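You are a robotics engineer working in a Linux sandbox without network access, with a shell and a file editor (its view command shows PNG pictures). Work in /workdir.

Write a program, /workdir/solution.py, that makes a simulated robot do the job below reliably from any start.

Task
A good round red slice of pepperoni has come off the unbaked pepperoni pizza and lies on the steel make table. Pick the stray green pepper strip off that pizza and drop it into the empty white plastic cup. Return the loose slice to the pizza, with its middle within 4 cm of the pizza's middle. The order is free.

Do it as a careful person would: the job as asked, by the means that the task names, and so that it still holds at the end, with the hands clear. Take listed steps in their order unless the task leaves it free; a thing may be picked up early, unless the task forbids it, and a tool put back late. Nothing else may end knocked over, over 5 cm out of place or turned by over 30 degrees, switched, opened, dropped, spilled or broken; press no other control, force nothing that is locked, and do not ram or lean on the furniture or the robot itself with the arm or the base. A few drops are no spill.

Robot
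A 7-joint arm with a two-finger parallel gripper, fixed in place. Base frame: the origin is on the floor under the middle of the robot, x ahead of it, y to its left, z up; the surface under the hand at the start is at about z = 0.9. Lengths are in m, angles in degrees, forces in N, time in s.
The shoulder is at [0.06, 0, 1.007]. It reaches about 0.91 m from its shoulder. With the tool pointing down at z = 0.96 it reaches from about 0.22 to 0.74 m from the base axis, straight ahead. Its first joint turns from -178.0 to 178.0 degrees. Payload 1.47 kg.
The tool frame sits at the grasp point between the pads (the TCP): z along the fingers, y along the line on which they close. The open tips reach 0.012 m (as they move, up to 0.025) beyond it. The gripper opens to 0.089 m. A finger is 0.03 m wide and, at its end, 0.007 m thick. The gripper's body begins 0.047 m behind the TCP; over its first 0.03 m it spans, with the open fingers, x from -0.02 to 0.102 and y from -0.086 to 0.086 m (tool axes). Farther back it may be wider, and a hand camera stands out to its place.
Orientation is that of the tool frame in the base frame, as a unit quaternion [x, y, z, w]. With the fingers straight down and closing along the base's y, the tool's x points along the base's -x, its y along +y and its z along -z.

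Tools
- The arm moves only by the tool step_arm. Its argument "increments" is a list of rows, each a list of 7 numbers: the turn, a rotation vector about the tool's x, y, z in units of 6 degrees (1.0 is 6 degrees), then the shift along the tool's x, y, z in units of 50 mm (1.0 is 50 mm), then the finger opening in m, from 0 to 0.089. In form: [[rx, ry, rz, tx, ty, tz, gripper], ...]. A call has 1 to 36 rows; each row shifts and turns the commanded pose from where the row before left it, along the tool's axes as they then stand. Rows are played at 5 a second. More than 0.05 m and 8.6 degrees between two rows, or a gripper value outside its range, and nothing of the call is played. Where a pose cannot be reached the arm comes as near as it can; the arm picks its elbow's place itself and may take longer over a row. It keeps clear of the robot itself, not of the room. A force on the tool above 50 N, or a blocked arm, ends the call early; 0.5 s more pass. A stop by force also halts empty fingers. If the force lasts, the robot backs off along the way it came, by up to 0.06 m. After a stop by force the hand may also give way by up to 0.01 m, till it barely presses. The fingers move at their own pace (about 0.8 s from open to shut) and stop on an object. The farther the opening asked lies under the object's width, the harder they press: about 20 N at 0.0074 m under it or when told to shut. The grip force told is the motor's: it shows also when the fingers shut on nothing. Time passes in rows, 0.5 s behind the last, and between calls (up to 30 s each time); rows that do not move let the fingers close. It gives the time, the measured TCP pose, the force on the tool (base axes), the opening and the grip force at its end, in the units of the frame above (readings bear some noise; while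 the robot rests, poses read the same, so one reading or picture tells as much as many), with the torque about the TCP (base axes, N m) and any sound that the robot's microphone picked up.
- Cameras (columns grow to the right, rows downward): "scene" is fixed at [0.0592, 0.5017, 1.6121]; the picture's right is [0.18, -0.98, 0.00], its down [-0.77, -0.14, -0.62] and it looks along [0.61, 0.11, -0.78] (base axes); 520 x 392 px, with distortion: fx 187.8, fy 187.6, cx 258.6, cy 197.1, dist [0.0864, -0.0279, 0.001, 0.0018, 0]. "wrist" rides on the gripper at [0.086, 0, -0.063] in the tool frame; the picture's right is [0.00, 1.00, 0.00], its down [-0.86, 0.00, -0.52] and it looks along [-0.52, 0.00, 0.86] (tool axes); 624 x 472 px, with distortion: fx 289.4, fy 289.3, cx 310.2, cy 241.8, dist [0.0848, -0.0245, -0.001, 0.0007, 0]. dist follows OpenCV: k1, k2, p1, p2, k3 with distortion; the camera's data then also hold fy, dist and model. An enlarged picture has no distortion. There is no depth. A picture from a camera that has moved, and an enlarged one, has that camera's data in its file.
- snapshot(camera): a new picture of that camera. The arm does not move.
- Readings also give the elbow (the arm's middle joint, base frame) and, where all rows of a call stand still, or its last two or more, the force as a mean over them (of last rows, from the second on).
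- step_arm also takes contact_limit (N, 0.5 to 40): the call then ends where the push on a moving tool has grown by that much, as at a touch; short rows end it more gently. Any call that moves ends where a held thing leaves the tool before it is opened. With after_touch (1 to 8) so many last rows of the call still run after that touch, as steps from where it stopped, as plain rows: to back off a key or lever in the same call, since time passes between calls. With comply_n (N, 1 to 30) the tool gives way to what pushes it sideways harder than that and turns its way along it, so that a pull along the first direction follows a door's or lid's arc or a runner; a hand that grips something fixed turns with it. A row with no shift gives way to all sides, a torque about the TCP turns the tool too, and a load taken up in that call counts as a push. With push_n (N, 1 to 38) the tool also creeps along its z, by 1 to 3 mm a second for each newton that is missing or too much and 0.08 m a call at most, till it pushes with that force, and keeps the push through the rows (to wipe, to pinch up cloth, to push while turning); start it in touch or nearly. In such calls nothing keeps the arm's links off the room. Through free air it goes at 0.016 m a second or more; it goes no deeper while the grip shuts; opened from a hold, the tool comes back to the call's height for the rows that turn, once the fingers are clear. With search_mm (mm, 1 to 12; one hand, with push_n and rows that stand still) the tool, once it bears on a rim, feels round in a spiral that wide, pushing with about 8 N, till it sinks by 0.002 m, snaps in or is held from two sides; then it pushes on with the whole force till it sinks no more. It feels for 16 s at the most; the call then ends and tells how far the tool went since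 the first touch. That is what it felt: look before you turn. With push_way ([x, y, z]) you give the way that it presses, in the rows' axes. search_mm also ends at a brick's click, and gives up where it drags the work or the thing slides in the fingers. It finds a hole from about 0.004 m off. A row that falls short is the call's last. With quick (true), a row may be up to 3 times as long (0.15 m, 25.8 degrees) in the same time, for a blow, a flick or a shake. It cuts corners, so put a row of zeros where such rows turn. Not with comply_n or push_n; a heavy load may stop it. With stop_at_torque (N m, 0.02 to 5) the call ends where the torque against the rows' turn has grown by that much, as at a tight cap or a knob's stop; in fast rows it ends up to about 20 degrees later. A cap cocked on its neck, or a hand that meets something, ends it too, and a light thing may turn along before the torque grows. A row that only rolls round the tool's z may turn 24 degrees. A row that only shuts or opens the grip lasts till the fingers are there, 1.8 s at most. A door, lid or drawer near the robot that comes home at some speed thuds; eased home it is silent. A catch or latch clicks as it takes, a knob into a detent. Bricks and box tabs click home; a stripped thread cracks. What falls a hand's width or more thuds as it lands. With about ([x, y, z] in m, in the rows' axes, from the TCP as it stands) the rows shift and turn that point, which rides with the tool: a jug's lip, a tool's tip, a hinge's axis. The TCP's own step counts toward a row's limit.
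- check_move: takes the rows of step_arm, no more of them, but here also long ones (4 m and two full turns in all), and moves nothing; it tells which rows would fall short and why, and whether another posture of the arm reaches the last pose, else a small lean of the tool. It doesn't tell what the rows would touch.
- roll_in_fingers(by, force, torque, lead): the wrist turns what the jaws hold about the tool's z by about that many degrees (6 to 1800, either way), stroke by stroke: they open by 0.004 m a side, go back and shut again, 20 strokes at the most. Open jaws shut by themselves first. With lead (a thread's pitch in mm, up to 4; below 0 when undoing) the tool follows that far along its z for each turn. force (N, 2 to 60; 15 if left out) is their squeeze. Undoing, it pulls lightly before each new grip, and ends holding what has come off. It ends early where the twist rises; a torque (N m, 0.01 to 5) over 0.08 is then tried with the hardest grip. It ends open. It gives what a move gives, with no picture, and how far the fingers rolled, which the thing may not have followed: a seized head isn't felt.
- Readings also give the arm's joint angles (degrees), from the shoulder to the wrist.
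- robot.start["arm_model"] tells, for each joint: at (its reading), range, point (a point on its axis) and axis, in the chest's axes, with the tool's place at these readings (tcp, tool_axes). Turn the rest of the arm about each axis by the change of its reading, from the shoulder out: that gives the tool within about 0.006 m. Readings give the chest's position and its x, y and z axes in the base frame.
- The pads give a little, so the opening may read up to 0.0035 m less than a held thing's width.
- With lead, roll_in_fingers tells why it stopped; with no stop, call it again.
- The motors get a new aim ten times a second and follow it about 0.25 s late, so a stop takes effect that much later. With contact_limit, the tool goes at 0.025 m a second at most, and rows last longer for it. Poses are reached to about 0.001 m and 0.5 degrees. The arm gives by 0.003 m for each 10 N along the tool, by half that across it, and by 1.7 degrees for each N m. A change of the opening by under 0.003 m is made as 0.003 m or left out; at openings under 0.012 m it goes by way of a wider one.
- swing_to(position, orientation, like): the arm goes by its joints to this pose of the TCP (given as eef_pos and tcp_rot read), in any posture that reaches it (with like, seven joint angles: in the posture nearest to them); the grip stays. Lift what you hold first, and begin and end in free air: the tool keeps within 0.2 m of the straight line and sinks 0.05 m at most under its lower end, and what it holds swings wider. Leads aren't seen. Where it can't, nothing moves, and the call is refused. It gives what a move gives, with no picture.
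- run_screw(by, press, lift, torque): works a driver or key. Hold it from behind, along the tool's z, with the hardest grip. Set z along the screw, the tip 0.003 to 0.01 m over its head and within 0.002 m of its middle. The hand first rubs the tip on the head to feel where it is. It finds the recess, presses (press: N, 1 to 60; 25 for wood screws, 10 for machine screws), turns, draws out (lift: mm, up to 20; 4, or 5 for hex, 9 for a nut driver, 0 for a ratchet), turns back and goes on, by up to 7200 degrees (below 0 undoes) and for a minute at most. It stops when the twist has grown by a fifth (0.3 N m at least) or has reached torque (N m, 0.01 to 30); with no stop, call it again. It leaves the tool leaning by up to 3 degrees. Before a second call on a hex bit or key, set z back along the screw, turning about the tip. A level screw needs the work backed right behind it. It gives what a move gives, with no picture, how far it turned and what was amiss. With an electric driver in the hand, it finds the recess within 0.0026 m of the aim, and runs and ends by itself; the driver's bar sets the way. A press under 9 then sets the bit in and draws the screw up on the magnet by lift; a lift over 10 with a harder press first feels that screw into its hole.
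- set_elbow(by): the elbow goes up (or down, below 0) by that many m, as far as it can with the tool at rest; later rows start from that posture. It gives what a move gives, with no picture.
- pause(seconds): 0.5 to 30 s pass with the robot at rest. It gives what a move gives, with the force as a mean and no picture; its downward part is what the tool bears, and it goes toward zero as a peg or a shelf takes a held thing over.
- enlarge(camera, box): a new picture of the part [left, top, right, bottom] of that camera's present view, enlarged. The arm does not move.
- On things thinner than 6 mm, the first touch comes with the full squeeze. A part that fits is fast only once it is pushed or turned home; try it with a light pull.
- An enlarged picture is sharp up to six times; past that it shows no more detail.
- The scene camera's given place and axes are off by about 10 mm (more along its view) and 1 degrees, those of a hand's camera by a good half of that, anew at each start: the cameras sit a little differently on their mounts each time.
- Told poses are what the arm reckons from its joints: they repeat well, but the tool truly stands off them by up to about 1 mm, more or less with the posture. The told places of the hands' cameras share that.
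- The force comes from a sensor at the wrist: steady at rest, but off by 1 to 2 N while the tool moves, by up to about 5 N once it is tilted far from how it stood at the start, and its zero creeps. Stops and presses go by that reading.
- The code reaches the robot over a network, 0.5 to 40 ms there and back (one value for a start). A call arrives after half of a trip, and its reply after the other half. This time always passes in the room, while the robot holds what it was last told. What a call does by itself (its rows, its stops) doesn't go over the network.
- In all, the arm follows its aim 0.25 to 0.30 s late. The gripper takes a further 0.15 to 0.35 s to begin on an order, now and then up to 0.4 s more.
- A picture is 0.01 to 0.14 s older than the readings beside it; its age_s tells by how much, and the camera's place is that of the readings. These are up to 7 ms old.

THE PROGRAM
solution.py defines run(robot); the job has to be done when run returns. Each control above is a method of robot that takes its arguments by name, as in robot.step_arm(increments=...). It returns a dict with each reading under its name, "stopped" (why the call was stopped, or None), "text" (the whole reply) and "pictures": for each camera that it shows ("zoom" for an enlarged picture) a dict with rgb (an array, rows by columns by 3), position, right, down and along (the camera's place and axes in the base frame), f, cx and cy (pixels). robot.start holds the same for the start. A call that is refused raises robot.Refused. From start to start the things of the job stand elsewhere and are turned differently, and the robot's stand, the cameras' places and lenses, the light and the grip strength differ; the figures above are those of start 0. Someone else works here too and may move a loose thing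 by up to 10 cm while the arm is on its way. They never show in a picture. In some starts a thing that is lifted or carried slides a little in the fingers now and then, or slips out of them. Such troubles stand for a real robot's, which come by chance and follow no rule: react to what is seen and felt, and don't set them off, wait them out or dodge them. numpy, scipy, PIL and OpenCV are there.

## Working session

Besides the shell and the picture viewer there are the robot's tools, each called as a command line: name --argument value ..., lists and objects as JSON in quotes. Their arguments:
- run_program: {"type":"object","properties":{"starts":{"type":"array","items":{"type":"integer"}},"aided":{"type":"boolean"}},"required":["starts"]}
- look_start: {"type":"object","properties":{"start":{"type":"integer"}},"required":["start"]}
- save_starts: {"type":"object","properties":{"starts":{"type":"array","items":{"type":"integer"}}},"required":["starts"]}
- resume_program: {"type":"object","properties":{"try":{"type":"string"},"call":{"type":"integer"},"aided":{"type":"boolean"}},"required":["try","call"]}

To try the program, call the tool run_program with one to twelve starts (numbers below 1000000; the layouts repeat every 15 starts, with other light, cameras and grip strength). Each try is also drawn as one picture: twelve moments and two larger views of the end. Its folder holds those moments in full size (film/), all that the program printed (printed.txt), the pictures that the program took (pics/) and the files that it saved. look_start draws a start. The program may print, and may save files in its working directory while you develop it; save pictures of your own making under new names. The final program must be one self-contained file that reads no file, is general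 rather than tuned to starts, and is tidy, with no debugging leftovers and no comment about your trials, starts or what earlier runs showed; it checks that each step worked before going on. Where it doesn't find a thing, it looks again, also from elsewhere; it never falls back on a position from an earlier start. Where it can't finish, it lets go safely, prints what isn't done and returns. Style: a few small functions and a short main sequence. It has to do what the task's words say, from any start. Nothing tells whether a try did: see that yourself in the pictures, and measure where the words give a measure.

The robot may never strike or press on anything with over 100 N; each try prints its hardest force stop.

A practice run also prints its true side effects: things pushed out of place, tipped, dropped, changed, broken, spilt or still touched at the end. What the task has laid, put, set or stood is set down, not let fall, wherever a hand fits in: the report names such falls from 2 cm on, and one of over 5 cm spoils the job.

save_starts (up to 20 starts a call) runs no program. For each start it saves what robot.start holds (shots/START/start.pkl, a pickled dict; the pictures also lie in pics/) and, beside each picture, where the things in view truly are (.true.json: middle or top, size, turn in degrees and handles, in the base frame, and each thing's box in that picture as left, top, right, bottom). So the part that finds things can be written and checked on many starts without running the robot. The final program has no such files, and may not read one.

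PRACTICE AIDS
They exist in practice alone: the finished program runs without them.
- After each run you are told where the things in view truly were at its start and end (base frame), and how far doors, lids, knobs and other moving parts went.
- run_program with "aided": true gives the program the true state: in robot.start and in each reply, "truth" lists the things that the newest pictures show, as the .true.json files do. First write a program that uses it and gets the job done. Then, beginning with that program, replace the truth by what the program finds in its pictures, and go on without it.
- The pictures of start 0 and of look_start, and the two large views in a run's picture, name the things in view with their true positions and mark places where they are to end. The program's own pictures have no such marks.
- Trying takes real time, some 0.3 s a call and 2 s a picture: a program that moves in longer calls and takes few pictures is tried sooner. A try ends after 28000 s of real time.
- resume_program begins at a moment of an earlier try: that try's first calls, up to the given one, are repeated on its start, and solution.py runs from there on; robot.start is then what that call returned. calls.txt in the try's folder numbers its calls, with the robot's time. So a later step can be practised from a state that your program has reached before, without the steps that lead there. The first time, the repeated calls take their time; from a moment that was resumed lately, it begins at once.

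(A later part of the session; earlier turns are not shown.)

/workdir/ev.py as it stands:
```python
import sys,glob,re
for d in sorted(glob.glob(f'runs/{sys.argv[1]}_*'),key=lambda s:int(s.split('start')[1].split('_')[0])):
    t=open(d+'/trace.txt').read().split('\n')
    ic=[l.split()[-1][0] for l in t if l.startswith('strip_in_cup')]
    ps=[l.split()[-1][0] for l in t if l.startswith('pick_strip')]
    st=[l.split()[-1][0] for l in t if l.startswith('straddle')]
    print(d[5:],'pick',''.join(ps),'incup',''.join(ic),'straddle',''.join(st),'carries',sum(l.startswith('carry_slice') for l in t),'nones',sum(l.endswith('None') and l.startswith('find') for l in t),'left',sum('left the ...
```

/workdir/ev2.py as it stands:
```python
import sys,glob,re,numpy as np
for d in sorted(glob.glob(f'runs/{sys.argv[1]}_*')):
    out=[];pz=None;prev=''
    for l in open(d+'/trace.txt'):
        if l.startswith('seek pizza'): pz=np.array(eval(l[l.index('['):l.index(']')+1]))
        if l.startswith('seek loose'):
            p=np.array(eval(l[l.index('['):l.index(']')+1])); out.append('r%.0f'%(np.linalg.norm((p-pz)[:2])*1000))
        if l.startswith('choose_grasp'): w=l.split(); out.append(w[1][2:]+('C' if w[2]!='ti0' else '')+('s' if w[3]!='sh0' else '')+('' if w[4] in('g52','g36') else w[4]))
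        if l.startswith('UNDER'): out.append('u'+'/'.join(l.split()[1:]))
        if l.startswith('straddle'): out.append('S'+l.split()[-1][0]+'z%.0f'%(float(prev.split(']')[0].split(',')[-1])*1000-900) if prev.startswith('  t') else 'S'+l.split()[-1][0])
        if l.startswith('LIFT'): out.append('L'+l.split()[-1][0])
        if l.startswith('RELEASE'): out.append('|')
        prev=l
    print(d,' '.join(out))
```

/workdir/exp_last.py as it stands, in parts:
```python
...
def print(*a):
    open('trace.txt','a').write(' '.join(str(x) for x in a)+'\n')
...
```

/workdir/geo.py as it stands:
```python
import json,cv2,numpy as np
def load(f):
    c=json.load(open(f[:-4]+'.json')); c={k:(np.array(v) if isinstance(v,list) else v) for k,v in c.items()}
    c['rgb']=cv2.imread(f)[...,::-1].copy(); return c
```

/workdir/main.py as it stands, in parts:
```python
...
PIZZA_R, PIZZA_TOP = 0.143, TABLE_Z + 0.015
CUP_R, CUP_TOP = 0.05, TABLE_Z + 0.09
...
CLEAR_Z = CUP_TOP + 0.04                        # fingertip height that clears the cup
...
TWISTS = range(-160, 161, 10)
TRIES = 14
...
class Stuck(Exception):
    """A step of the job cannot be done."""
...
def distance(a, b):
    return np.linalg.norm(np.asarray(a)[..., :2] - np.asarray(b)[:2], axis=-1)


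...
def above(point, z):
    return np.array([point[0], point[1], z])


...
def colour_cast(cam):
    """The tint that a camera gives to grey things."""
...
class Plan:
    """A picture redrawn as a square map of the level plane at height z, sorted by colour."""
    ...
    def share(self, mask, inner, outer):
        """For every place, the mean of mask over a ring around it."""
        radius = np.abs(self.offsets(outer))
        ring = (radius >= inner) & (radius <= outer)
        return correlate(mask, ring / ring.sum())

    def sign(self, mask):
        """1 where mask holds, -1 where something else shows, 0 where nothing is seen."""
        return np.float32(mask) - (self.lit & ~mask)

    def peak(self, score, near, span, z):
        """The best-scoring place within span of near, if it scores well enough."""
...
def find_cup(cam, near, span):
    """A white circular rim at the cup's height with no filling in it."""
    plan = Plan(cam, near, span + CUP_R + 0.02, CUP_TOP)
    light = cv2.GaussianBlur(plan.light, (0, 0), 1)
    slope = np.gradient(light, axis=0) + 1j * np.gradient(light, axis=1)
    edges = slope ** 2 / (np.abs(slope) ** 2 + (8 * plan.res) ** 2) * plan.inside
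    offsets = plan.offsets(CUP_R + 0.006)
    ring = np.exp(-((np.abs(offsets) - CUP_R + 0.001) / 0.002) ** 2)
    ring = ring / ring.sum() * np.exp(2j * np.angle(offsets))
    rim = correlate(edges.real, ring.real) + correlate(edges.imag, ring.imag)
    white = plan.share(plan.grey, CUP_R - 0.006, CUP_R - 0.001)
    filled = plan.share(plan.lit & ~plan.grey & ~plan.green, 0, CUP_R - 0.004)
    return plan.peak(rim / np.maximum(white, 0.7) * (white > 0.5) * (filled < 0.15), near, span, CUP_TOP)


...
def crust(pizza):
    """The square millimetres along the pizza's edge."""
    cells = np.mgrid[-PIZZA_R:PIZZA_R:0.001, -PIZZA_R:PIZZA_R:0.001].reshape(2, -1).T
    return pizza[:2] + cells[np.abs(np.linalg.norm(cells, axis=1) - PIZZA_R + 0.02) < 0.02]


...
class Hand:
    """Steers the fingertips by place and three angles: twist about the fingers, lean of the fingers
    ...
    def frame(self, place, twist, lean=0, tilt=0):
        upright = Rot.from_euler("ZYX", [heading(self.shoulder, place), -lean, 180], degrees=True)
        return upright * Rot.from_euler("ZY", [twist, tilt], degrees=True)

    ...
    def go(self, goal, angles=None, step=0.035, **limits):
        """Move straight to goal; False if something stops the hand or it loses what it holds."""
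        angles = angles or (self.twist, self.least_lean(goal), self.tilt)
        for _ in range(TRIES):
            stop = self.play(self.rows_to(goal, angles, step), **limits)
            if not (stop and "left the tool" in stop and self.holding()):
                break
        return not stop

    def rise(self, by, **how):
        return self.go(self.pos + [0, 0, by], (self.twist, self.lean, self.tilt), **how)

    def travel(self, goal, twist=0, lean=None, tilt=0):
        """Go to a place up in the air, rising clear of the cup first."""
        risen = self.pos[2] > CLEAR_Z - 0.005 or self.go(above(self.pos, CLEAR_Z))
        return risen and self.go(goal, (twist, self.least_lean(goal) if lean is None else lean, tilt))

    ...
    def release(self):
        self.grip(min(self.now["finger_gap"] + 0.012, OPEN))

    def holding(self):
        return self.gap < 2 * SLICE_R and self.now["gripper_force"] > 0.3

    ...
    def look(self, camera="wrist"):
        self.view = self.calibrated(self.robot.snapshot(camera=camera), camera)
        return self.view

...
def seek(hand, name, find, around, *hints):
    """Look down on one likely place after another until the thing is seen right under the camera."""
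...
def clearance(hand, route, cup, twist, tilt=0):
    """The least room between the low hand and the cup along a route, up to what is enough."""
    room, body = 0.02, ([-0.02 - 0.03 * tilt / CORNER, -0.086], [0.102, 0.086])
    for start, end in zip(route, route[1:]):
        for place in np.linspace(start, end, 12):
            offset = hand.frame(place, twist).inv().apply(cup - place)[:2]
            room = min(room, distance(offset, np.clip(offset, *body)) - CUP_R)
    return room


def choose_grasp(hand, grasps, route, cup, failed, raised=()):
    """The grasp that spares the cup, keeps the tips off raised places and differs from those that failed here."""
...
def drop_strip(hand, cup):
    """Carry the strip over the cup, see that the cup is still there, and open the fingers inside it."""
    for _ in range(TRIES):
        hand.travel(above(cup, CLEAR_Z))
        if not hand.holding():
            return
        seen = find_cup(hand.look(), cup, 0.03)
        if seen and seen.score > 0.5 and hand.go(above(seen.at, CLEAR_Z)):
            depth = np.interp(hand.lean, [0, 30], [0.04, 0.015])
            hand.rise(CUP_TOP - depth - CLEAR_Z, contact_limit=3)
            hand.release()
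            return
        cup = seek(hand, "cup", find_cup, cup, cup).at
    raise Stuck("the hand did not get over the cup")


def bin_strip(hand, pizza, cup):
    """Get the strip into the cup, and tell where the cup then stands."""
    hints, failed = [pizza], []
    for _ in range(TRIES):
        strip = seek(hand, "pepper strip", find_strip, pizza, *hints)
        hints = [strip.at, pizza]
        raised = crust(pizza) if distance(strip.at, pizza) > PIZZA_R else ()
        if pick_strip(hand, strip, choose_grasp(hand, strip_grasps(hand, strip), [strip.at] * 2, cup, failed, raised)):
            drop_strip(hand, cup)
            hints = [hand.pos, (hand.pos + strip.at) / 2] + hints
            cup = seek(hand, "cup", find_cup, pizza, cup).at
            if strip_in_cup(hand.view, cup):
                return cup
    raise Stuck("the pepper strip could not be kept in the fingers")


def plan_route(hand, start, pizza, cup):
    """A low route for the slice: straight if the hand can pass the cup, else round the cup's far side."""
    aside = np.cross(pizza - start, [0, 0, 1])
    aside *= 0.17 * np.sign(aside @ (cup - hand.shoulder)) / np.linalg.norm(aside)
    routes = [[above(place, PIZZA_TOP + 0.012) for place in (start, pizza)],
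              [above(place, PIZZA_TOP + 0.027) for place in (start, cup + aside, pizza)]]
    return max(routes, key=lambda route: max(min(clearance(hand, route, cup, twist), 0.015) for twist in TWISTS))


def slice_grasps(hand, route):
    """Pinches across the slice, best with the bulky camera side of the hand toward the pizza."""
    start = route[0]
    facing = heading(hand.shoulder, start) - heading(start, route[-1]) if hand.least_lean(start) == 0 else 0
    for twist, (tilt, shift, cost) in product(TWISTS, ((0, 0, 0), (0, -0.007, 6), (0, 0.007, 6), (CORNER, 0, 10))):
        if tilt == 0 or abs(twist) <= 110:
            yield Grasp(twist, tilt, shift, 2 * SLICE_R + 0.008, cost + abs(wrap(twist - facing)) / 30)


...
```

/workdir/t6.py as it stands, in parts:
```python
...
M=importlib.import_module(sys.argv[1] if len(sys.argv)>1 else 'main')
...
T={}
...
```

View /workdir/sheet.png

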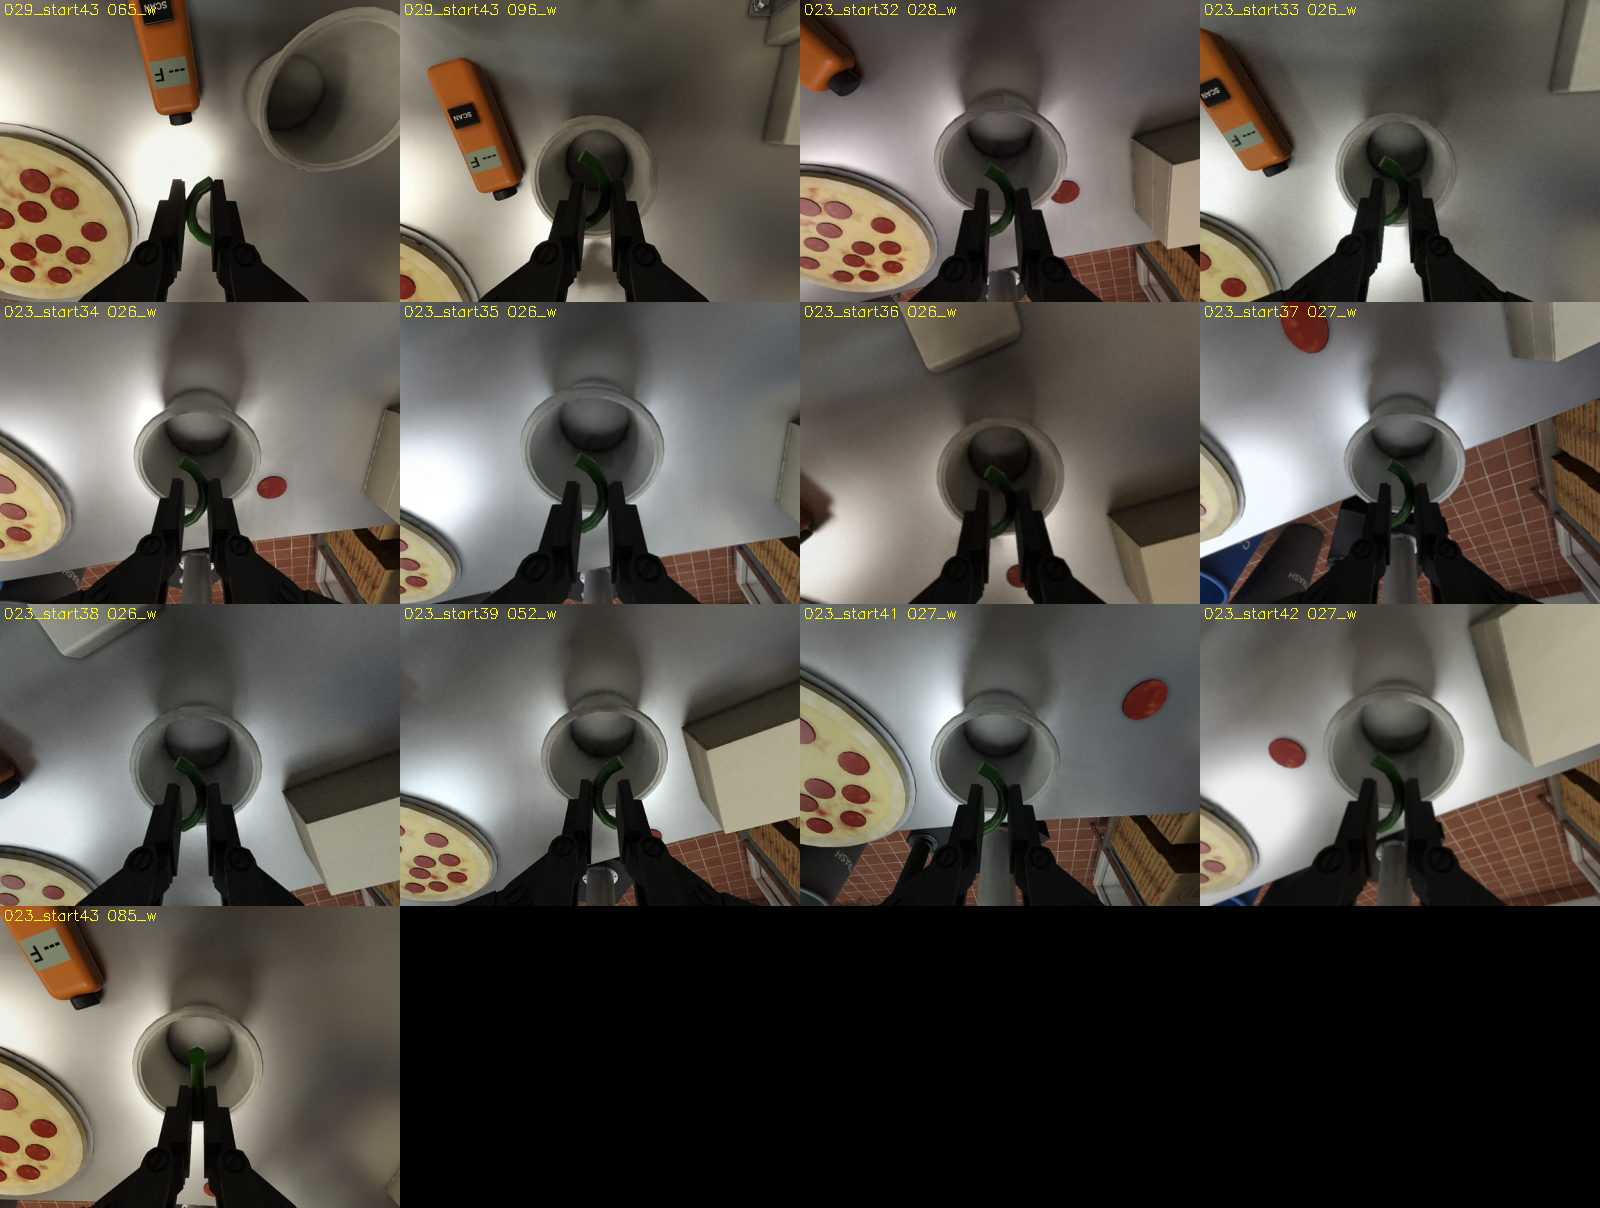

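```bash
cd /workdir && cat > t9.py <<'E'
from t6 import *
from geo import load
import re,os
def feats(a):
    f,n=a
    cam=load(f); cam['cast']=M.colour_cast(load(os.path.dirname(f)+'/000_'+f.split('_')[-1]))
    true=T[n%15]['cheese cup']
    if 'wrist' in f and cam['position'][2]<1.09: return []
    if 'wrist' in f:
        r=cam['along']; near=cam['position']+r*(0.99-cam['position'][2])/r[2]; span=0.2
    else: near,span=true,0.4
    g=M.find_cup(cam,near,span)
    if g is None: return []
    p=M.Plan(cam,g.at,0.08,0.99); d=M.distance(p.xy,g.at); ok=p.lit
    if not (ok&(d<0.03)).any(): return []
    return [(f,M.distance(g.at,true)<0.05,g.score,p.light[ok&(d<0.03)].mean()-p.light[ok&(d>0.044)&(d<0.049)].mean(),p.light[ok&(d<0.03)].mean())]
if __name__=='__main__':
    from multiprocessing import Pool
    fs=[(f,int(re.search(r'start(\d+)',f)[1])) for f in glob.glob('runs/013_*/pics/*.png')+glob.glob('runs/02[379]_*/pics/*.png')]
    R=sum(Pool(2).map(feats,fs),[]); pickle.dump(R,open('cupf.pkl','wb'))
    for kind in('wrist','scene'):
        t=np.array([r[2:] for r in R if r[1] and kind in r[0]]); print(kind,'true',len(t),np.percentile(t,[0,5,50,95,99,100],axis=0).round(2).T)
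        print(sorted([(round(float(r[2]),2),round(float(r[3]),2),r[0][5:16]+r[0][-14:-10]) for r in R if not r[1] and kind in r[0] and r[2]>0.5],reverse=True)[:25])
E
time python3 t9.py
```

```text
wrist true 116 [[ 0.41  0.56  0.87  0.98  1.11  1.14]
 [-0.85 -0.77 -0.46 -0.06  0.19  0.22]
 [ 3.82  3.87  4.13  4.85  4.97  5.09]]
[(1.04, -0.39, '029_start43/073'), (0.94, -0.29, '029_start43/078'), (0.92, -0.05, '029_start43/065'), (0.89, -0.48, '029_start43/104'), (0.88, -0.43, '029_start43/076'), (0.67, -0.47, '029_start43/096'), (0.59, -0.11, '027_start43/030'), (0.59, -0.11, '023_start32/000'), (0.59, -0.35, '027_start18/007'), (0.58, 0.3, '013_start21/033'), (0.57, -0.12, '027_start43/033'), (0.56, 0.2, '023_start41/010'), (0.56, 0.11, '023_start43/022'), (0.56, -0.09, '023_start41/008'), (0.56, -0.09, '023_start37/008'), (0.56, -0.34, '023_start39/066'), (0.55, 0.16, '029_start43/107'), (0.55, -0.09, '013_start25/003'), (0.55, -0.1, '023_start41/071'), (0.54, 0.2, '023_start43/064'), (0.54, 0.16, '023_start40/041'), (0.54, 0.03, '023_start43/099'), (0.54, -0.07, '023_start37/068'), (0.53, 0.15, '029_start18/089'), (0.53, -0.32, '013_start20/063')]
scene true 75 [[ 0.57  0.61  0.69  0.86  0.88  0.9 ]
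 [-0.27 -0.14  0.    0.07  0.11  0.12]
 [ 4.55  4.73  4.97  5.1   5.24  5.28]]
[(0.65, -0.11, '023_start32/040'), (0.65, -0.14, '029_start43/123'), (0.63, 0.01, '029_start43/110'), (0.6, 0.19, '023_start34/076'), (0.59, 0.24, '029_start18/106'), (0.59, 0.14, '023_start42/053'), (0.54, 0.04, '029_start18/003'), (0.54, 0.03, '027_start18/036'), (0.54, 0.03, '027_start18/018'), (0.54, 0.02, '027_start18/021'), (0.53, 0.05, '027_start18/003'), (0.53, 0.04, '027_start18/039'), (0.53, 0.04, '027_start18/024'), (0.53, 0.03, '029_start18/092'), (0.53, 0.03, '027_start18/042'), (0.53, 0.03, '027_start18/033'), (0.53, 0.03, '027_start18/006'), (0.52, 0.05, '027_start18/027'), (0.52, 0.04, '027_start18/030'), (0.51, 0.14, '027_start18/015'), (0.51, 0.14, '027_start18/009'), (0.51, 0.01, '029_start18/000'), (0.51, 0.01, '027_start18/000'), (0.51, 0.0, '029_start18/006'), (0.5, 0.13, '029_start18/012')]
real	0m47.858s
user	1m25.998s
sys	0m7.270s
```

```bash
cd /workdir && python3 - <<'E'
s=open('main.py').read()
def rep(a,b):
    global s
    assert s.count(a)==1,a
    s=s.replace(a,b)
i=s.index('    for _ in range(TRIES):\n        hand.travel(above(cup, CLEAR_Z))'); j=s.index('def bin_strip')
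s=s[:i]+'''    hand.travel(above(cup, CLEAR_Z))
    if not hand.holding():
        return
    seen = find_cup(hand.look(), cup, 0.15)
    if seen is None or seen.score < 0.5 or distance(seen.at, cup) > 0.02:
        seen = seek(hand, "cup", find_cup, cup, cup)
    if hand.travel(above(seen.at, CLEAR_Z)):
        depth = np.interp(hand.lean, [0, 30], [0.04, 0.015])
        hand.rise(CUP_TOP - depth - CLEAR_Z, contact_limit=3)
        hand.release()
    elif hand.holding():
        raise Stuck("the hand did not get over the cup")


'''+s[j:]
rep('''    """A white circular rim at the cup's height with no filling in it."""''','''    """A white circular rim at the cup's height, with no filling in it and no spot of glare."""''')
rep('''    return plan.peak(rim / np.maximum(white, 0.7) * (white > 0.5) * (filled < 0.15), near, span, CUP_TOP)
''','''    lit_light = plan.light * plan.lit
    inner, outer = (plan.share(lit_light, *band) / (plan.share(plan.lit, *band) + 1e-3)
                    for band in ((0, CUP_R - 0.02), (CUP_R - 0.006, CUP_R - 0.001)))
    score = rim / np.maximum(white, 0.7) - 2 * np.maximum(inner - outer - 0.08, 0)
    return plan.peak(score * (white > 0.5) * (filled < 0.15), near, span, CUP_TOP)
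''')
open('main.py','w').write(s)
E
python3 t9.py; python3 - <<'E'
import pickle,main as M,numpy as np
from geo import load
cam=load('runs/029_start43/pics/065_wrist.png'); cam['cast']=M.colour_cast(load('runs/029_start43/pics/000_wrist.png'))
print(M.find_cup(cam,np.array([0.438,0.561,.99]),0.03),M.find_cup(cam,np.array([0.438,0.561,.99]),0.15))
R=pickle.load(open('cupf.pkl','rb'))
print(sorted([(round(float(r[2]),2),round(float(r[3]),2),r[0][5:16]+r[0][-14:-10]) for r in R if r[1] and 'wrist' in r[0] and r[2]<0.75]))
E
```

```text
wrist true 116 [[ 0.39  0.56  0.87  0.98  1.11  1.14]
 [-0.85 -0.77 -0.46 -0.06  0.06  0.08]
 [ 3.82  3.87  4.13  4.84  4.94  5.09]]
[(1.04, -0.39, '029_start43/073'), (0.94, -0.29, '029_start43/078'), (0.92, -0.05, '029_start43/065'), (0.89, -0.48, '029_start43/104'), (0.88, -0.43, '029_start43/076'), (0.67, -0.47, '029_start43/096'), (0.59, -0.11, '027_start43/030'), (0.59, -0.11, '023_start32/000'), (0.59, -0.35, '027_start18/007'), (0.57, -0.12, '027_start43/033'), (0.56, -0.09, '023_start41/008'), (0.56, -0.09, '023_start37/008'), (0.56, -0.34, '023_start39/066'), (0.55, 0.08, '023_start43/022'), (0.55, -0.09, '013_start25/003'), (0.55, -0.1, '023_start41/071'), (0.54, 0.03, '023_start43/099'), (0.54, -0.07, '023_start37/068'), (0.53, -0.32, '013_start20/063'), (0.52, -0.03, '023_start39/008'), (0.52, -0.09, '023_start41/038'), (0.51, 0.03, '023_start43/032'), (0.51, -0.05, '023_start36/002'), (0.51, -0.2, '027_start43/027'), (0.51, -0.22, '027_start43/024')]
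scene true 75 [[ 0.57  0.61  0.69  0.86  0.88  0.9 ]
 [-0.27 -0.14  0.    0.06  0.08  0.08]
 [ 4.55  4.73  4.96  5.1   5.24  5.28]]
[(0.65, -0.11, '023_start32/040'), (0.65, -0.14, '029_start43/123'), (0.63, 0.01, '029_start43/110'), (0.57, -0.2, '029_start18/106'), (0.55, -0.15, '023_start42/053'), (0.54, 0.04, '029_start18/003'), (0.54, 0.03, '027_start18/036'), (0.54, 0.03, '027_start18/018'), (0.54, 0.02, '027_start18/021'), (0.53, 0.04, '027_start18/039'), (0.53, 0.04, '027_start18/003'), (0.53, 0.03, '029_start18/092'), (0.53, 0.03, '027_start18/042'), (0.53, 0.03, '027_start18/033'), (0.53, 0.03, '027_start18/024'), (0.53, 0.03, '027_start18/006'), (0.52, 0.04, '027_start18/027'), (0.52, 0.03, '027_start18/030'), (0.51, 0.01, '029_start18/000'), (0.51, 0.01, '027_start18/000'), (0.51, 0.0, '029_start18/006'), (0.5, 0.02, '027_start18/009')]
Find(at=array([0.42533333, 0.56933333, 0.99      ]), score=np.float32(0.4501687), yaw=0.0) Find(at=array([0.552 , 0.5545, 0.99  ]), score=np.float32(0.91265297), yaw=0.0)
[(0.39, 0.08, '027_start18/010'), (0.42, 0.05, '013_start21/033'), (0.42, 0.06, '023_start43/064'), (0.43, 0.02, '013_start21/054'), (0.53, -0.11, '027_start11/009'), (0.54, -0.69, '023_start34/026'), (0.56, -0.28, '029_start18/050'), (0.58, -0.65, '023_start41/027'), (0.58, -0.48, '023_start38/026'), (0.59, -0.66, '013_start20/050'), (0.59, -0.51, '023_start39/052'), (0.59, -0.43, '013_start23/027'), (0.6, -0.46, '023_start32/028'), (0.6, -0.45, '023_start42/027'), (0.61, -0.41, '023_start35/026'), (0.62, -0.53, '013_start28/026'), (0.63, -0.72, '013_start26/026'), (0.63, -0.64, '023_start33/026'), (0.64, -0.54, '029_start18/076'), (0.64, -0.45, '013_start26/039'), (0.64, -0.39, '013_start29/040'), (0.66, -0.52, '023_start37/027'), (0.66, -0.51, '013_start29/027'),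 (0.66, -0.29, '013_start22/040'), (0.67, -0.55, '013_start27/026'), (0.67, -0.54, '013_start31/027'), (0.68, -0.66, '013_start30/027'), (0.68, -0.41, '013_start22/027'), (0.68, -0.29, '023_start36/043'), (0.69, -0.37, '013_start24/026'), (0.69, -0.3, '029_start18/094'), (0.72, -0.65, '023_start43/085'), (0.73, -0.45, '023_start36/026')]
```

```bash
cd /workdir && python3 - <<'E'
s=open('main.py').read()
def rep(a,b):
    global s
    assert s.count(a)==1,a
    s=s.replace(a,b)
i=s.index('def plan_route'); j=s.index('def slice_grasps')
s=s[:i]+'''def plan_route(hand, start, pizza, cup):
    """A low route for the slice, straight or round the cup's far side; over the cup only if neither has room."""
    aside = np.cross(pizza - start, [0, 0, 1])
    aside *= 0.17 * np.sign(aside @ (cup - hand.shoulder)) / np.linalg.norm(aside)
    for height, places in ((0.012, (start, pizza)), (0.027, (start, cup + aside, pizza))):
        route = [above(place, PIZZA_TOP + height) for place in places]
        if max(clearance(hand, route, cup, twist) for twist in TWISTS) > 0.008:
            return route
    return [route[0], above(start, CLEAR_Z), above(pizza, CLEAR_Z), route[-1]]


'''+s[j:]
rep('''            offset = hand.frame(place, twist).inv().apply(cup - place)[:2]
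            room = min(room, distance(offset, np.clip(offset, *body)) - CUP_R)
''','''            if place[2] < CUP_TOP:
                offset = hand.frame(place, twist).inv().apply(cup - place)[:2]
                room = min(room, distance(offset, np.clip(offset, *body)) - CUP_R)
''')
open('main.py','w').write(s)
E
cat > t10.py <<'E'
from t6 import *
import time
rng=np.random.default_rng(0)
for L in range(15):
    r=R(); r.start=pickle.load(open(f'shots/{L}/start.pkl','rb')); h=M.Hand(r); t=T[L]
    pz,cup,sl=M.above(t['unbaked pepperoni pizza'],.915),M.above(t['cheese cup'],.99),M.above(t['pepperoni slice'],.9)
    t0=time.process_time()
    route=M.plan_route(h,sl,pz,cup); g=M.choose_grasp(h,M.slice_grasps(h,route),route,cup,[],M.crust(pz)); dt=time.process_time()-t0
    o=''
    for k in range(8):
        a=rng.uniform(0,6.28); c=cup+rng.uniform(.05,.1)*np.array([np.cos(a),np.sin(a),0])
        if M.distance(c,sl)<0.08 or M.distance(c,pz)<0.21: continue
        rt=M.plan_route(h,sl,pz,c)
        try: M.choose_grasp(h,M.slice_grasps(h,rt),rt,c,[]); o+=str(len(rt))
        except M.Stuck: o+='X'
    print(L,len(route),'d%.3f'%M.distance(sl,cup),'best %.3f'%max(M.clearance(h,route,cup,tw) for tw in M.TWISTS),g[:3],'%.1fs'%dt,o)
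E
python3 t10.py
```

```text
0 2 d0.226 best 0.020 (-100, 0, 0) 0.1s 22222222
1 2 d0.129 best 0.020 (-110, 0, 0) 0.1s 22222222
2 2 d0.138 best 0.020 (160, 0, 0) 0.1s 24424442
3 2 d0.193 best 0.020 (-90, 0, 0) 0.1s 22222222
4 4 d0.149 best 0.020 (160, 0, 0) 0.2s 22443432
5 2 d0.205 best 0.020 (-100, 0, 0) 0.1s 22222222
6 2 d0.200 best 0.020 (-120, 0, 0) 0.1s 22222222
7 2 d0.143 best 0.020 (-80, 0, 0) 0.1s 22222222
8 2 d0.225 best 0.020 (-110, 0, 0) 0.1s 22222222
9 2 d0.226 best 0.020 (-110, 0, 0) 0.1s 22222222
10 2 d0.213 best 0.020 (-110, 0, 0) 0.1s 22222222
11 3 d0.168 best 0.020 (0, 0, 0) 0.2s 2434334
12 2 d0.146 best 0.020 (-110, 0, 0) 0.1s 22222222
13 2 d0.292 best 0.020 (-70, 0, 0) 0.1s 22222222
14 2 d0.187 best 0.020 (-80, 0, 0) 0.1s 22222222
```

```bash
cd /workdir && python3 - <<'E'
s=open('main.py').read()
i=s.index('def plan_route'); j=s.index('def slice_grasps')
s=s[:i]+'''def plan_route(hand, start, pizza, cup):
    """A low route for the slice, straight or round either side of the cup; over the cup only if none has room."""
    aside = np.cross(pizza - start, [0, 0, 1])
    aside *= 0.16 * np.sign(aside @ (cup - hand.shoulder)) / np.linalg.norm(aside)
    for height, via in ((0.012, []), (0.027, [cup + aside]), (0.012, [cup - aside])):
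        route = [above(place, PIZZA_TOP + height) for place in (start, *via, pizza)]
        if max(clearance(hand, route, cup, twist) for twist in TWISTS) > 0.008:
            return route
    return [route[0], above(start, CLEAR_Z), above(pizza, CLEAR_Z), route[-1]]


'''+s[j:]
s=s.replace('aside *= 0.16','aside *= 0.17')
open('main.py','w').write(s)
E
python3 t10.py; cat main.py shim.py > solution.py
```

```text
0 2 d0.226 best 0.020 (-100, 0, 0) 0.1s 22222222
1 2 d0.129 best 0.020 (-110, 0, 0) 0.1s 22222222
2 2 d0.138 best 0.020 (160, 0, 0) 0.1s 23323332
3 2 d0.193 best 0.020 (-90, 0, 0) 0.1s 22222222
4 3 d0.149 best 0.020 (160, 0, 0) 0.2s 22343332
5 2 d0.205 best 0.020 (-100, 0, 0) 0.1s 22222222
6 2 d0.200 best 0.020 (-120, 0, 0) 0.1s 22222222
7 2 d0.143 best 0.020 (-80, 0, 0) 0.1s 22222222
8 2 d0.225 best 0.020 (-110, 0, 0) 0.1s 22222222
9 2 d0.226 best 0.020 (-110, 0, 0) 0.1s 22222222
10 2 d0.213 best 0.020 (-110, 0, 0) 0.1s 22222222
11 3 d0.168 best 0.020 (0, 0, 0) 0.2s 2433333
12 2 d0.146 best 0.020 (-110, 0, 0) 0.1s 22222222
13 2 d0.292 best 0.020 (-70, 0, 0) 0.1s 22222222
14 2 d0.187 best 0.020 (-80, 0, 0) 0.1s 22222222
```

run_program --starts '[44,45,46,47,49,56,64,71]'

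```text
start 44: the program ran to its end; ended at 135 s after 76 calls; force stops 0; side effects: none; picture: runs/030_start44/film.png
truly, at the start (base frame, m): green pepper strip middle [0.261, 0.459, 0.916], turned -51.0 degrees; cheese cup middle [0.582, 0.185, 0.945], turned 78.0 degrees; pepperoni slice middle [0.396, 0.163, 0.901], turned -81.0 degrees; unbaked pepperoni pizza middle [0.264, 0.533, 0.909], turned 20.0 degrees; pizza screen middle [0.264, 0.533, 0.902], turned -45.0 degrees
truly, at the end (base frame, m): cheese cup middle [0.582, 0.185, 0.945], turned 78.0 degrees; pepperoni slice middle [0.268, 0.533, 0.916], turned -57.0 degrees; unbaked pepperoni pizza middle [0.264, 0.533, 0.909], turned 20.0 degrees; pizza screen middle [0.264, 0.533, 0.902], turned -45.0 degrees; infrared thermometer middle [0.574, 0.611, 0.916], turned 155.0 degrees; infrared thermometer button middle [0.582, 0.63, 0.935], slid to -0.0 (shut 0.0, open 0.002)
truly, parts that move: make table right drawer slides from 0 (shut) to 343 (open) mm: 0 at the start, 0 to 0 on the way, 0 at the end; infrared thermometer button slides from 0 (shut) to 2 (open) mm: -0 at the start, -0 to -0 on the way, -0 at the end; takeaway wing box lid turns from 0 (shut) to 150 (open) degrees: -0 at the start, -0 to -0 on the way, -0 at the end; ticket print button slides from 0 (shut) to 2 (open) mm: -0 at the start, -0 to -0 on the way, -0 at the end

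start 45: the program ran to its end; ended at 96 s after 55 calls; force stops 0; side effects: none; picture: runs/030_start45/film.png
truly, at the start (base frame, m): green pepper strip middle [0.301, 0.428, 0.916], turned -51.0 degrees; cheese cup middle [0.653, 0.349, 0.945], turned 40.0 degrees; pepperoni slice middle [0.488, 0.194, 0.901], turned 86.0 degrees; unbaked pepperoni pizza middle [0.305, 0.503, 0.909], turned 20.0 degrees; pizza screen middle [0.305, 0.503, 0.902], turned -45.0 degrees
truly, at the end (base frame, m): cheese cup middle [0.653, 0.349, 0.945], turned 39.0 degrees; pepperoni slice middle [0.303, 0.502, 0.916], turned 122.0 degrees; unbaked pepperoni pizza middle [0.305, 0.503, 0.909], turned 20.0 degrees; pizza screen middle [0.305, 0.503, 0.902], turned -45.0 degrees; infrared thermometer middle [0.614, 0.58, 0.916], turned 155.0 degrees; infrared thermometer button middle [0.623, 0.599, 0.935], slid to -0.0 (shut 0.0, open 0.002)
truly, parts that move: make table right drawer slides from 0 (shut) to 343 (open) mm: 0 at the start, 0 to 0 on the way, 0 at the end; infrared thermometer button slides from 0 (shut) to 2 (open) mm: -0 at the start, -0 to -0 on the way, -0 at the end; ticket print button slides from 0 (shut) to 2 (open) mm: -0 at the start, -0 to -0 on the way, -0 at the end; takeaway wing box lid turns from 0 (shut) to 150 (open) degrees: -0 at the start, -0 to -0 on the way, -0 at the end

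start 46: the program ran to its end; ended at 94 s after 54 calls; force stops 0; side effects: none; picture: runs/030_start46/film.png
truly, at the start (base frame, m): green pepper strip middle [0.355, 0.387, 0.916], turned -51.0 degrees; cheese cup middle [0.686, 0.263, 0.945], turned 14.0 degrees; pepperoni slice middle [0.568, 0.316, 0.901], turned 143.0 degrees; unbaked pepperoni pizza middle [0.358, 0.462, 0.909], turned 20.0 degrees
truly, at the end (base frame, m): cheese cup middle [0.686, 0.263, 0.945], turned 14.0 degrees; pepperoni slice middle [0.357, 0.464, 0.916], turned 168.0 degrees; unbaked pepperoni pizza middle [0.358, 0.462, 0.909], turned 20.0 degrees; pizza screen middle [0.358, 0.462, 0.902], turned -45.0 degrees; make table right drawer middle [0.361, 0.432, 0.764], slid to 0.0 (shut 0.0, open 0.343); infrared thermometer middle [0.668, 0.54, 0.916], turned 155.0 degrees; infrared thermometer button middle [0.676, 0.559, 0.935], slid to -0.0 (shut 0.0, open 0.002)
truly, parts that move: make table right drawer slides from 0 (shut) to 343 (open) mm: 0 at the start, 0 to 0 on the way, 0 at the end; infrared thermometer button slides from 0 (shut) to 2 (open) mm: -0 at the start, -0 to -0 on the way, -0 at the end; takeaway wing box lid turns from 0 (shut) to 150 (open) degrees: -0 at the start, -0 to -0 on the way, -0 at the end; ticket print button slides from 0 (shut) to 2 (open) mm: -0 at the start, -0 to -0 on the way, -0 at the end

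start 47: the program ran to its end; ended at 99 s after 54 calls; force stops 0; side effects: none; picture: runs/030_start47/film.png
truly, at the start (base frame, m): green pepper strip middle [0.324, 0.348, 0.916], turned -51.0 degrees; cheese cup middle [0.622, 0.27, 0.945], turned 151.0 degrees; pepperoni slice middle [0.571, 0.142, 0.901], turned 23.0 degrees; unbaked pepperoni pizza middle [0.327, 0.422, 0.909], turned 20.0 degrees; pizza screen middle [0.327, 0.422, 0.902], turned -45.0 degrees
truly, at the end (base frame, m): cheese cup middle [0.622, 0.27, 0.945], turned 151.0 degrees; pepperoni slice middle [0.327, 0.421, 0.916], turned 64.0 degrees; unbaked pepperoni pizza middle [0.327, 0.422, 0.909], turned 20.0 degrees; pizza screen middle [0.327, 0.422, 0.902], turned -45.0 degrees; make table right drawer middle [0.326, 0.397, 0.764], slid to 0.0 (shut 0.0, open 0.343); infrared thermometer middle [0.636, 0.5, 0.916], turned 155.0 degrees; infrared thermometer button middle [0.645, 0.519, 0.935], slid to -0.0 (shut 0.0, open 0.002)
truly, parts that move: make table right drawer slides from 0 (shut) to 343 (open) mm: 0 at the start, 0 to 0 on the way, 0 at the end; infrared thermometer button slides from 0 (shut) to 2 (open) mm: -0 at the start, -0 to -0 on the way, -0 at the end; takeaway wing box lid turns from 0 (shut) to 150 (open) degrees: -0 at the start, -0 to -0 on the way, -0 at the end; ticket print button slides from 0 (shut) to 2 (open) mm: -0 at the start, -0 to -0 on the way, -0 at the end; ticket printer lid turns from 0 (shut) to 88 (open) degrees: -0 at the start, -0 to -0 on the way, -0 at the end

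start 49: the program ran to its end; ended at 148 s after 75 calls; force stops 0; side effects: none; picture: runs/030_start49/film.png
truly, at the start (base frame, m): green pepper strip middle [0.263, 0.461, 0.916], turned -51.0 degrees; cheese cup middle [0.551, 0.292, 0.945], turned 12.0 degrees; pepperoni slice middle [0.524, 0.145, 0.901], turned 23.0 degrees; unbaked pepperoni pizza middle [0.266, 0.535, 0.909], turned 20.0 degrees; pizza screen middle [0.266, 0.535, 0.902], turned -45.0 degrees
truly, at the end (base frame, m): cheese cup middle [0.551, 0.292, 0.945], turned 12.0 degrees; pepperoni slice middle [0.268, 0.532, 0.916], turned 81.0 degrees; unbaked pepperoni pizza middle [0.266, 0.535, 0.909], turned 20.0 degrees; pizza screen middle [0.266, 0.535, 0.902], turned -45.0 degrees; make table right drawer middle [0.326, 0.397, 0.764], slid to 0.0 (shut 0.0, open 0.343); infrared thermometer middle [0.576, 0.613, 0.916], turned 155.0 degrees; infrared thermometer button middle [0.585, 0.632, 0.935], slid to -0.0 (shut 0.0, open 0.002)
truly, parts that move: make table right drawer slides from 0 (shut) to 343 (open) mm: 0 at the start, 0 to 0 on the way, 0 at the end; infrared thermometer button slides from 0 (shut) to 2 (open) mm: -0 at the start, -0 to -0 on the way, -0 at the end; takeaway wing box lid turns from 0 (shut) to 150 (open) degrees: -0 at the start, -0 to -0 on the way, -0 at the end; make table left drawer slides from 0 (shut) to 343 (open) mm: 0 at the start, 0 to 0 on the way, 0 at the end

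start 56: the program ran to its end; ended at 101 s after 57 calls; force stops 0; side effects: none; picture: runs/030_start56/film.png
truly, at the start (base frame, m): green pepper strip middle [0.167, 0.365, 0.916], turned -51.0 degrees; cheese cup middle [0.396, 0.273, 0.945], turned -152.0 degrees; pepperoni slice middle [0.525, 0.165, 0.901], turned -160.0 degrees; unbaked pepperoni pizza middle [0.17, 0.439, 0.909], turned 20.0 degrees; pizza screen middle [0.17, 0.439, 0.902], turned -45.0 degrees
truly, at the end (base frame, m): green pepper strip middle [0.381, 0.288, 0.908], turned -134.0 degrees; cheese cup middle [0.396, 0.273, 0.945], turned -152.0 degrees; pepperoni slice middle [0.172, 0.439, 0.916], turned -103.0 degrees; unbaked pepperoni pizza middle [0.169, 0.438, 0.909], turned 20.0 degrees; pizza screen middle [0.17, 0.439, 0.902], turned -45.0 degrees; infrared thermometer middle [0.48, 0.517, 0.916], turned 155.0 degrees; infrared thermometer button middle [0.488, 0.536, 0.935], slid to -0.0 (shut 0.0, open 0.002)
truly, parts that move: make table right drawer slides from 0 (shut) to 343 (open) mm: 0 at the start, 0 to 0 on the way, 0 at the end; infrared thermometer button slides from 0 (shut) to 2 (open) mm: -0 at the start, -0 to -0 on the way, -0 at the end; takeaway wing box lid turns from 0 (shut) to 150 (open) degrees: -0 at the start, -0 to -0 on the way, -0 at the end

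start 64: the program ran to its end; ended at 196 s after 104 calls; force stops 0; side effects: none; picture: runs/030_start64/film.png
truly, at the start (base frame, m): green pepper strip middle [0.263, 0.461, 0.916], turned -51.0 degrees; cheese cup middle [0.551, 0.292, 0.945], turned 12.0 degrees; pepperoni slice middle [0.524, 0.145, 0.901], turned 23.0 degrees; unbaked pepperoni pizza middle [0.266, 0.535, 0.909], turned 20.0 degrees
truly, at the end (base frame, m): cheese cup middle [0.551, 0.292, 0.945], turned 12.0 degrees; pepperoni slice middle [0.263, 0.535, 0.916], turned 65.0 degrees; unbaked pepperoni pizza middle [0.265, 0.534, 0.909], turned 19.0 degrees; pizza screen middle [0.266, 0.535, 0.902], turned -45.0 degrees; make table right drawer middle [0.326, 0.397, 0.764], slid to 0.0 (shut 0.0, open 0.343); infrared thermometer middle [0.576, 0.613, 0.916], turned 155.0 degrees; infrared thermometer button middle [0.585, 0.632, 0.935], slid to -0.0 (shut 0.0, open 0.002)
truly, parts that move: takeaway wing box lid turns from 0 (shut) to 150 (open) degrees: -0 at the start, -0 to -0 on the way, -0 at the end; warmer door turns from 0 (shut) to 105 (open) degrees: 0 at the start, 0 to 0 on the way, 0 at the end; make table right drawer slides from 0 (shut) to 343 (open) mm: 0 at the start, 0 to 0 on the way, 0 at the end; infrared thermometer button slides from 0 (shut) to 2 (open) mm: -0 at the start, -0 to -0 on the way, -0 at the end; ticket print button slides from 0 (shut) to 2 (open) mm: -0 at the start, -0 to -0 on the way, -0 at the end; pizza box lid turns from 0 (shut) to 115 (open) degrees: -0 at the start, -0 to -0 on the way, -0 at the end; make table left drawer slides from 0 (shut) to 343 (open) mm: 0 at the start, 0 to 0 on the way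, 0 at the end

start 71: the program ran to its end; ended at 98 s after 57 calls; force stops 0; side effects: none; picture: runs/030_start71/film.png
truly, at the start (base frame, m): green pepper strip middle [0.167, 0.365, 0.916], turned -51.0 degrees; cheese cup middle [0.396, 0.273, 0.945], turned -152.0 degrees; pepperoni slice middle [0.525, 0.165, 0.901], turned -160.0 degrees; unbaked pepperoni pizza middle [0.17, 0.439, 0.909], turned 20.0 degrees; pizza screen middle [0.17, 0.439, 0.902], turned -45.0 degrees
truly, at the end (base frame, m): cheese cup middle [0.396, 0.273, 0.945], turned -152.0 degrees; pepperoni slice middle [0.172, 0.438, 0.916], turned -103.0 degrees; unbaked pepperoni pizza middle [0.169, 0.438, 0.909], turned 19.0 degrees; pizza screen middle [0.17, 0.439, 0.902], turned -45.0 degrees; make table right drawer middle [0.29, 0.361, 0.764], slid to 0.0 (shut 0.0, open 0.343); infrared thermometer middle [0.48, 0.517, 0.916], turned 155.0 degrees; infrared thermometer button middle [0.488, 0.536, 0.935], slid to -0.0 (shut 0.0, open 0.002)
truly, parts that move: make table right drawer slides from 0 (shut) to 343 (open) mm: 0 at the start, 0 to 0 on the way, 0 at the end; infrared thermometer button slides from 0 (shut) to 2 (open) mm: -0 at the start, -0 to -0 on the way, -0 at the end; takeaway wing box lid turns from 0 (shut) to 150 (open) degrees: -0 at the start, -0 to -0 on the way, -0 at the end; ticket print button slides from 0 (shut) to 2 (open) mm: -0 at the start, -0 to -0 on the way, -0 at the end; pizza box lid turns from 0 (shut) to 115 (open) degrees: -0 at the start, -0 to -0 on the way, -0 at the end; ticket printer lid turns from 0 (shut) to 88 (open) degrees: -0 at the start, -0 to -0 on the way, -0 at the end; make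 table left drawer slides from 0 (shut) to 343 (open) mm: 0 at the start, 0 to 0 on the way, 0 at the end
```

```bash
cd /workdir && python3 ev.py 030; python3 ev2.py 030; grep -c "out of reach" runs/030*/trace.txt | tr '\n' ' '
```

```text
030_start44 pick T incup T straddle TTT carries 2 nones 2 left 0 
030_start45 pick T incup T straddle TT carries 1 nones 1 left 0 
030_start46 pick T incup T straddle TT carries 1 nones 2 left 0 
030_start47 pick T incup T straddle TT carries 1 nones 1 left 0 
030_start49 pick T incup T straddle TTT carries 2 nones 2 left 0 
030_start56 pick T incup T straddle TT carries 1 nones 2 left 0 
030_start64 pick TT incup FT straddle TTTT carries 2 nones 9 left 0 
030_start71 pick T incup T straddle TT carries 1 nones 2 left 0 
runs/030_start44 -63 STz15 r395 -80 STz-1 r281 -70 STz-1
runs/030_start45 -67 STz15 r358 -100 STz-1
runs/030_start46 -76 STz16 r256 -110 STz0
runs/030_start47 -76 STz15 r372 160 STz-1
runs/030_start49 -63 STz16 r467 160 STz-1 r410 -150 STz-1
runs/030_start56 -55 STz16 r447 10 STz-1
runs/030_start64 -63 STz15 -72 STz1 r466 160 STz-1 r429 -160 STz-1
runs/030_start71 -56 STz15 r447 10 STz-2
runs/030_start44/trace.txt:0 runs/030_start45/trace.txt:0 runs/030_start46/trace.txt:0 runs/030_start47/trace.txt:0 runs/030_start49/trace.txt:0 runs/030_start56/trace.txt:0 runs/030_start64/trace.txt:0 runs/030_start71/trace.txt:0 
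```

```bash
cd /workdir && for s in 44 49 64; do echo == $s; grep -A4 cup_in_way runs/030_start$s/trace.txt | cut -c1-125; done; sed -n '/pick_strip/,/strip_in_cup  True/p' runs/030_start64/trace.txt | cut -c1-110 | head -42; grep -h -A3 cup_in_way runs/023*/trace.txt runs/030*/trace.txt | grep -o "g[0-9.]*/40.0 f[0-9.]*" | awk '{printf "%s ", $2} NR%3==0{printf "| "}'
```

```text
== 44
cup_in_way  False
  t79 n1 [0.3964, 0.1636, 0.9] tw-80 l0 g40.7/40.0 f2.3 Fz3.2 
  t81 n6 [0.3963, 0.164, 0.9267] tw-80 l0 g40.3/40.0 f2.0 Fz-0.2 
  t83 n20 [0.3455, 0.3079, 0.9274] tw-80 l0 g40.0/40.0 f0.1 Fz0.1 stopped in row 8: the held thing left th
carry_slice  None
--
cup_in_way  False
  t117 n1 [0.3583, 0.2717, 0.9001] tw-70 l0 g40.7/40.0 f2.5 Fz3.2 
  t119 n6 [0.359, 0.2713, 0.9273] tw-70 l0 g40.3/40.0 f0.9 Fz-0.4 
  t122 n14 [0.2665, 0.5341, 0.9275] tw-70 l0 g40.3/40.0 f0.5 Fz0.0 
carry_slice  None
== 49
cup_in_way  False
  t81 n1 [0.5266, 0.1473, 0.9006] tw160 l0 g40.8/40.0 f1.5 Fz2.4 
  t83 n6 [0.5258, 0.1474, 0.9272] tw160 l0 g40.5/40.0 f0.9 Fz-0.6 
  t85 n7 [0.4296, 0.1908, 0.9271] tw160 l0 g40.1/40.0 f0.1 Fz-0.2 stopped in row 6: the held thing left th
carry_slice  None
--
cup_in_way  False
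  t125 n1 [0.462, 0.1725, 0.9001] tw-150 l0 g40.8/40.0 f3.1 Fz5.7 
  t127 n6 [0.462, 0.172, 0.927] tw-150 l0 g40.5/40.0 f1.2 Fz-0.5 
  t129 n21 [0.385, 0.3139, 0.9265] tw-150 l0 g40.1/40.0 f1.3 Fz-0.4 stopped in row 9: the held thing left th
  t132 n13 [0.2696, 0.5328, 0.9265] tw-150 l0 g40.1/40.0 f1.3 Fz-0.4 
== 64
cup_in_way  False
  t129 n1 [0.5252, 0.144, 0.9004] tw160 l0 g40.5/40.0 f2.0 Fz3.1 
  t131 n6 [0.5252, 0.1433, 0.9272] tw160 l0 g40.1/40.0 f1.1 Fz0.1 
  t132 n7 [0.4508, 0.1799, 0.9267] tw160 l0 g39.5/40.0 f0.0 Fz-0.2 stopped in row 5: the held thing left th
carry_slice  None
--
cup_in_way  False
  t173 n1 [0.4851, 0.1613, 0.9003] tw-160 l0 g40.9/40.0 f2.5 Fz3.3 
  t175 n6 [0.4845, 0.161, 0.9268] tw-160 l0 g40.5/40.0 f1.5 Fz0.1 
  t180 n22 [0.265, 0.534, 0.9273] tw-160 l0 g40.1/40.0 f1.0 Fz0.2 
carry_slice  None
pick_strip  True
  t47 n3 [0.2619, 0.4587, 1.03] tw-63 l0 g16.3/13.3 f7.4 Fz-0.4 
  t49 n16 [0.4174, 0.3707, 1.0308] tw0 l0 g12.7/13.3 f0.0 Fz0.2 stopped in row 9: the held thing left th
  t52 n9 [0.5262, 0.2781, 1.0996] tw0 l31 g12.7/13.3 f0.0 Fz-0.4 
  t54 n1 [0.5262, 0.278, 1.0996] tw0 l31 g88.7/89.0 f0.0 Fz-0.2 
find_cup  [0.552, 0.293, 0.99] s0.90 y0
seek cup [0.552, 0.293, 0.99] s0.90 y0
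strip_in_cup  False
  t55 n5 [0.3962, 0.3494, 1.0988] tw0 l31 g88.7/89.0 f0.0 Fz0.1 
find_strip  [0.382, 0.384, 0.9] s1.00 y122
seek pepper strip [0.382, 0.384, 0.9] s1.00 y122
choose_grasp  tw-72 ti0 sh0 g36
  t59 n14 [0.3814, 0.3844, 1.0304] tw-72 l0 g88.7/89.0 f0.2 Fz0.3 
  t60 n1 [0.3814, 0.3843, 1.0299] tw-72 l0 g36.5/36.0 f0.0 Fz0.1 
  t65 n4 [0.3813, 0.3848, 0.9191] tw-72 l0 g36.5/36.0 f0.1 Fz-0.1 
find_strip  [0.383, 0.381, 0.9] s1.00 y121
  t66 n1 [0.3826, 0.3808, 0.9194] tw-72 l0 g36.5/36.0 f0.1 Fz-0.4 
  t67 n1 [0.3826, 0.381, 0.9195] tw-72 l0 g36.5/36.0 f0.0 Fz-0.3 
  t76 n57 [0.3825, 0.381, 0.9007] tw-72 l0 g36.5/36.0 f0.0 Fz0.2 stopped in row 6: the force on the tool 
straddle  True
  t77 n1 [0.3825, 0.3809, 0.9017] tw-72 l0 g36.5/36.0 f0.1 Fz0.1 
  t79 n1 [0.3825, 0.3809, 0.9018] tw-72 l0 g16.3/13.3 f7.8 Fz0.0 
  t80 n3 [0.3828, 0.3809, 0.9227] tw-72 l0 g16.3/13.3 f8.0 Fz0.1 
pick_strip  True
  t82 n4 [0.382, 0.3811, 1.0299] tw-72 l0 g16.3/13.3 f8.2 Fz-0.6 
  t85 n16 [0.5519, 0.2929, 1.0299] tw0 l0 g16.3/13.3 f7.9 Fz-0.6 
find_cup  [0.547, 0.289, 0.99] s0.63 y0
  t86 n1 [0.5459, 0.2892, 1.0295] tw0 l0 g16.3/13.3 f7.4 Fz-0.4 
  t90 n3 [0.5458, 0.2892, 0.9499] tw0 l0 g16.3/13.3 f7.4 Fz0.1 
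  t91 n1 [0.5458, 0.2892, 0.95] tw0 l0 g28.9/28.3 f0.0 Fz0.1 
  t92 n3 [0.5464, 0.2888, 1.03] tw0 l0 g28.9/28.3 f0.0 Fz-0.2 
  t94 n5 [0.5252, 0.2778, 1.0996] tw0 l31 g28.9/28.3 f0.0 Fz-0.2 
  t96 n1 [0.5255, 0.2776, 1.0998] tw0 l31 g88.7/89.0 f0.1 Fz-0.1 
find_cup  [0.552, 0.295, 0.99] s0.88 y0
seek cup [0.552, 0.295, 0.99] s0.88 y0
strip_in_cup  True
f1.8 f1.5 f1.4 | f1.5 f1.5 f1.6 | f2.1 f0.9 f0.1 | f2.1 f1.1 f1.2 | f2.2 f1.1 f1.3 | f2.4 f1.6 f1.1 | f2.0 f1.4 f2.1 | f2.1 f1.1 f1.2 | f2.8 f1.5 f1.0 | f3.4 f1.7 f2.0 | f2.5 f1.4 f0.9 | f1.9 f1.3 f1.1 | f0.9 f0.9 f1.5 | f2.3 f2.0 f0.1 | f2.5 f0.9 f0.5 | f2.3 f1.5 f1.4 | f2.1 f1.3 f1.4 | f2.0 f1.2 f1.0 | f1.5 f0.9 f0.1 | f3.1 f1.2 f1.3 | f2.2 f1.3 f1.3 | f2.0 f1.1 f0.0 | f2.5 f1.5 f1.0 | f1.6 f1.1 f1.0 | 
```

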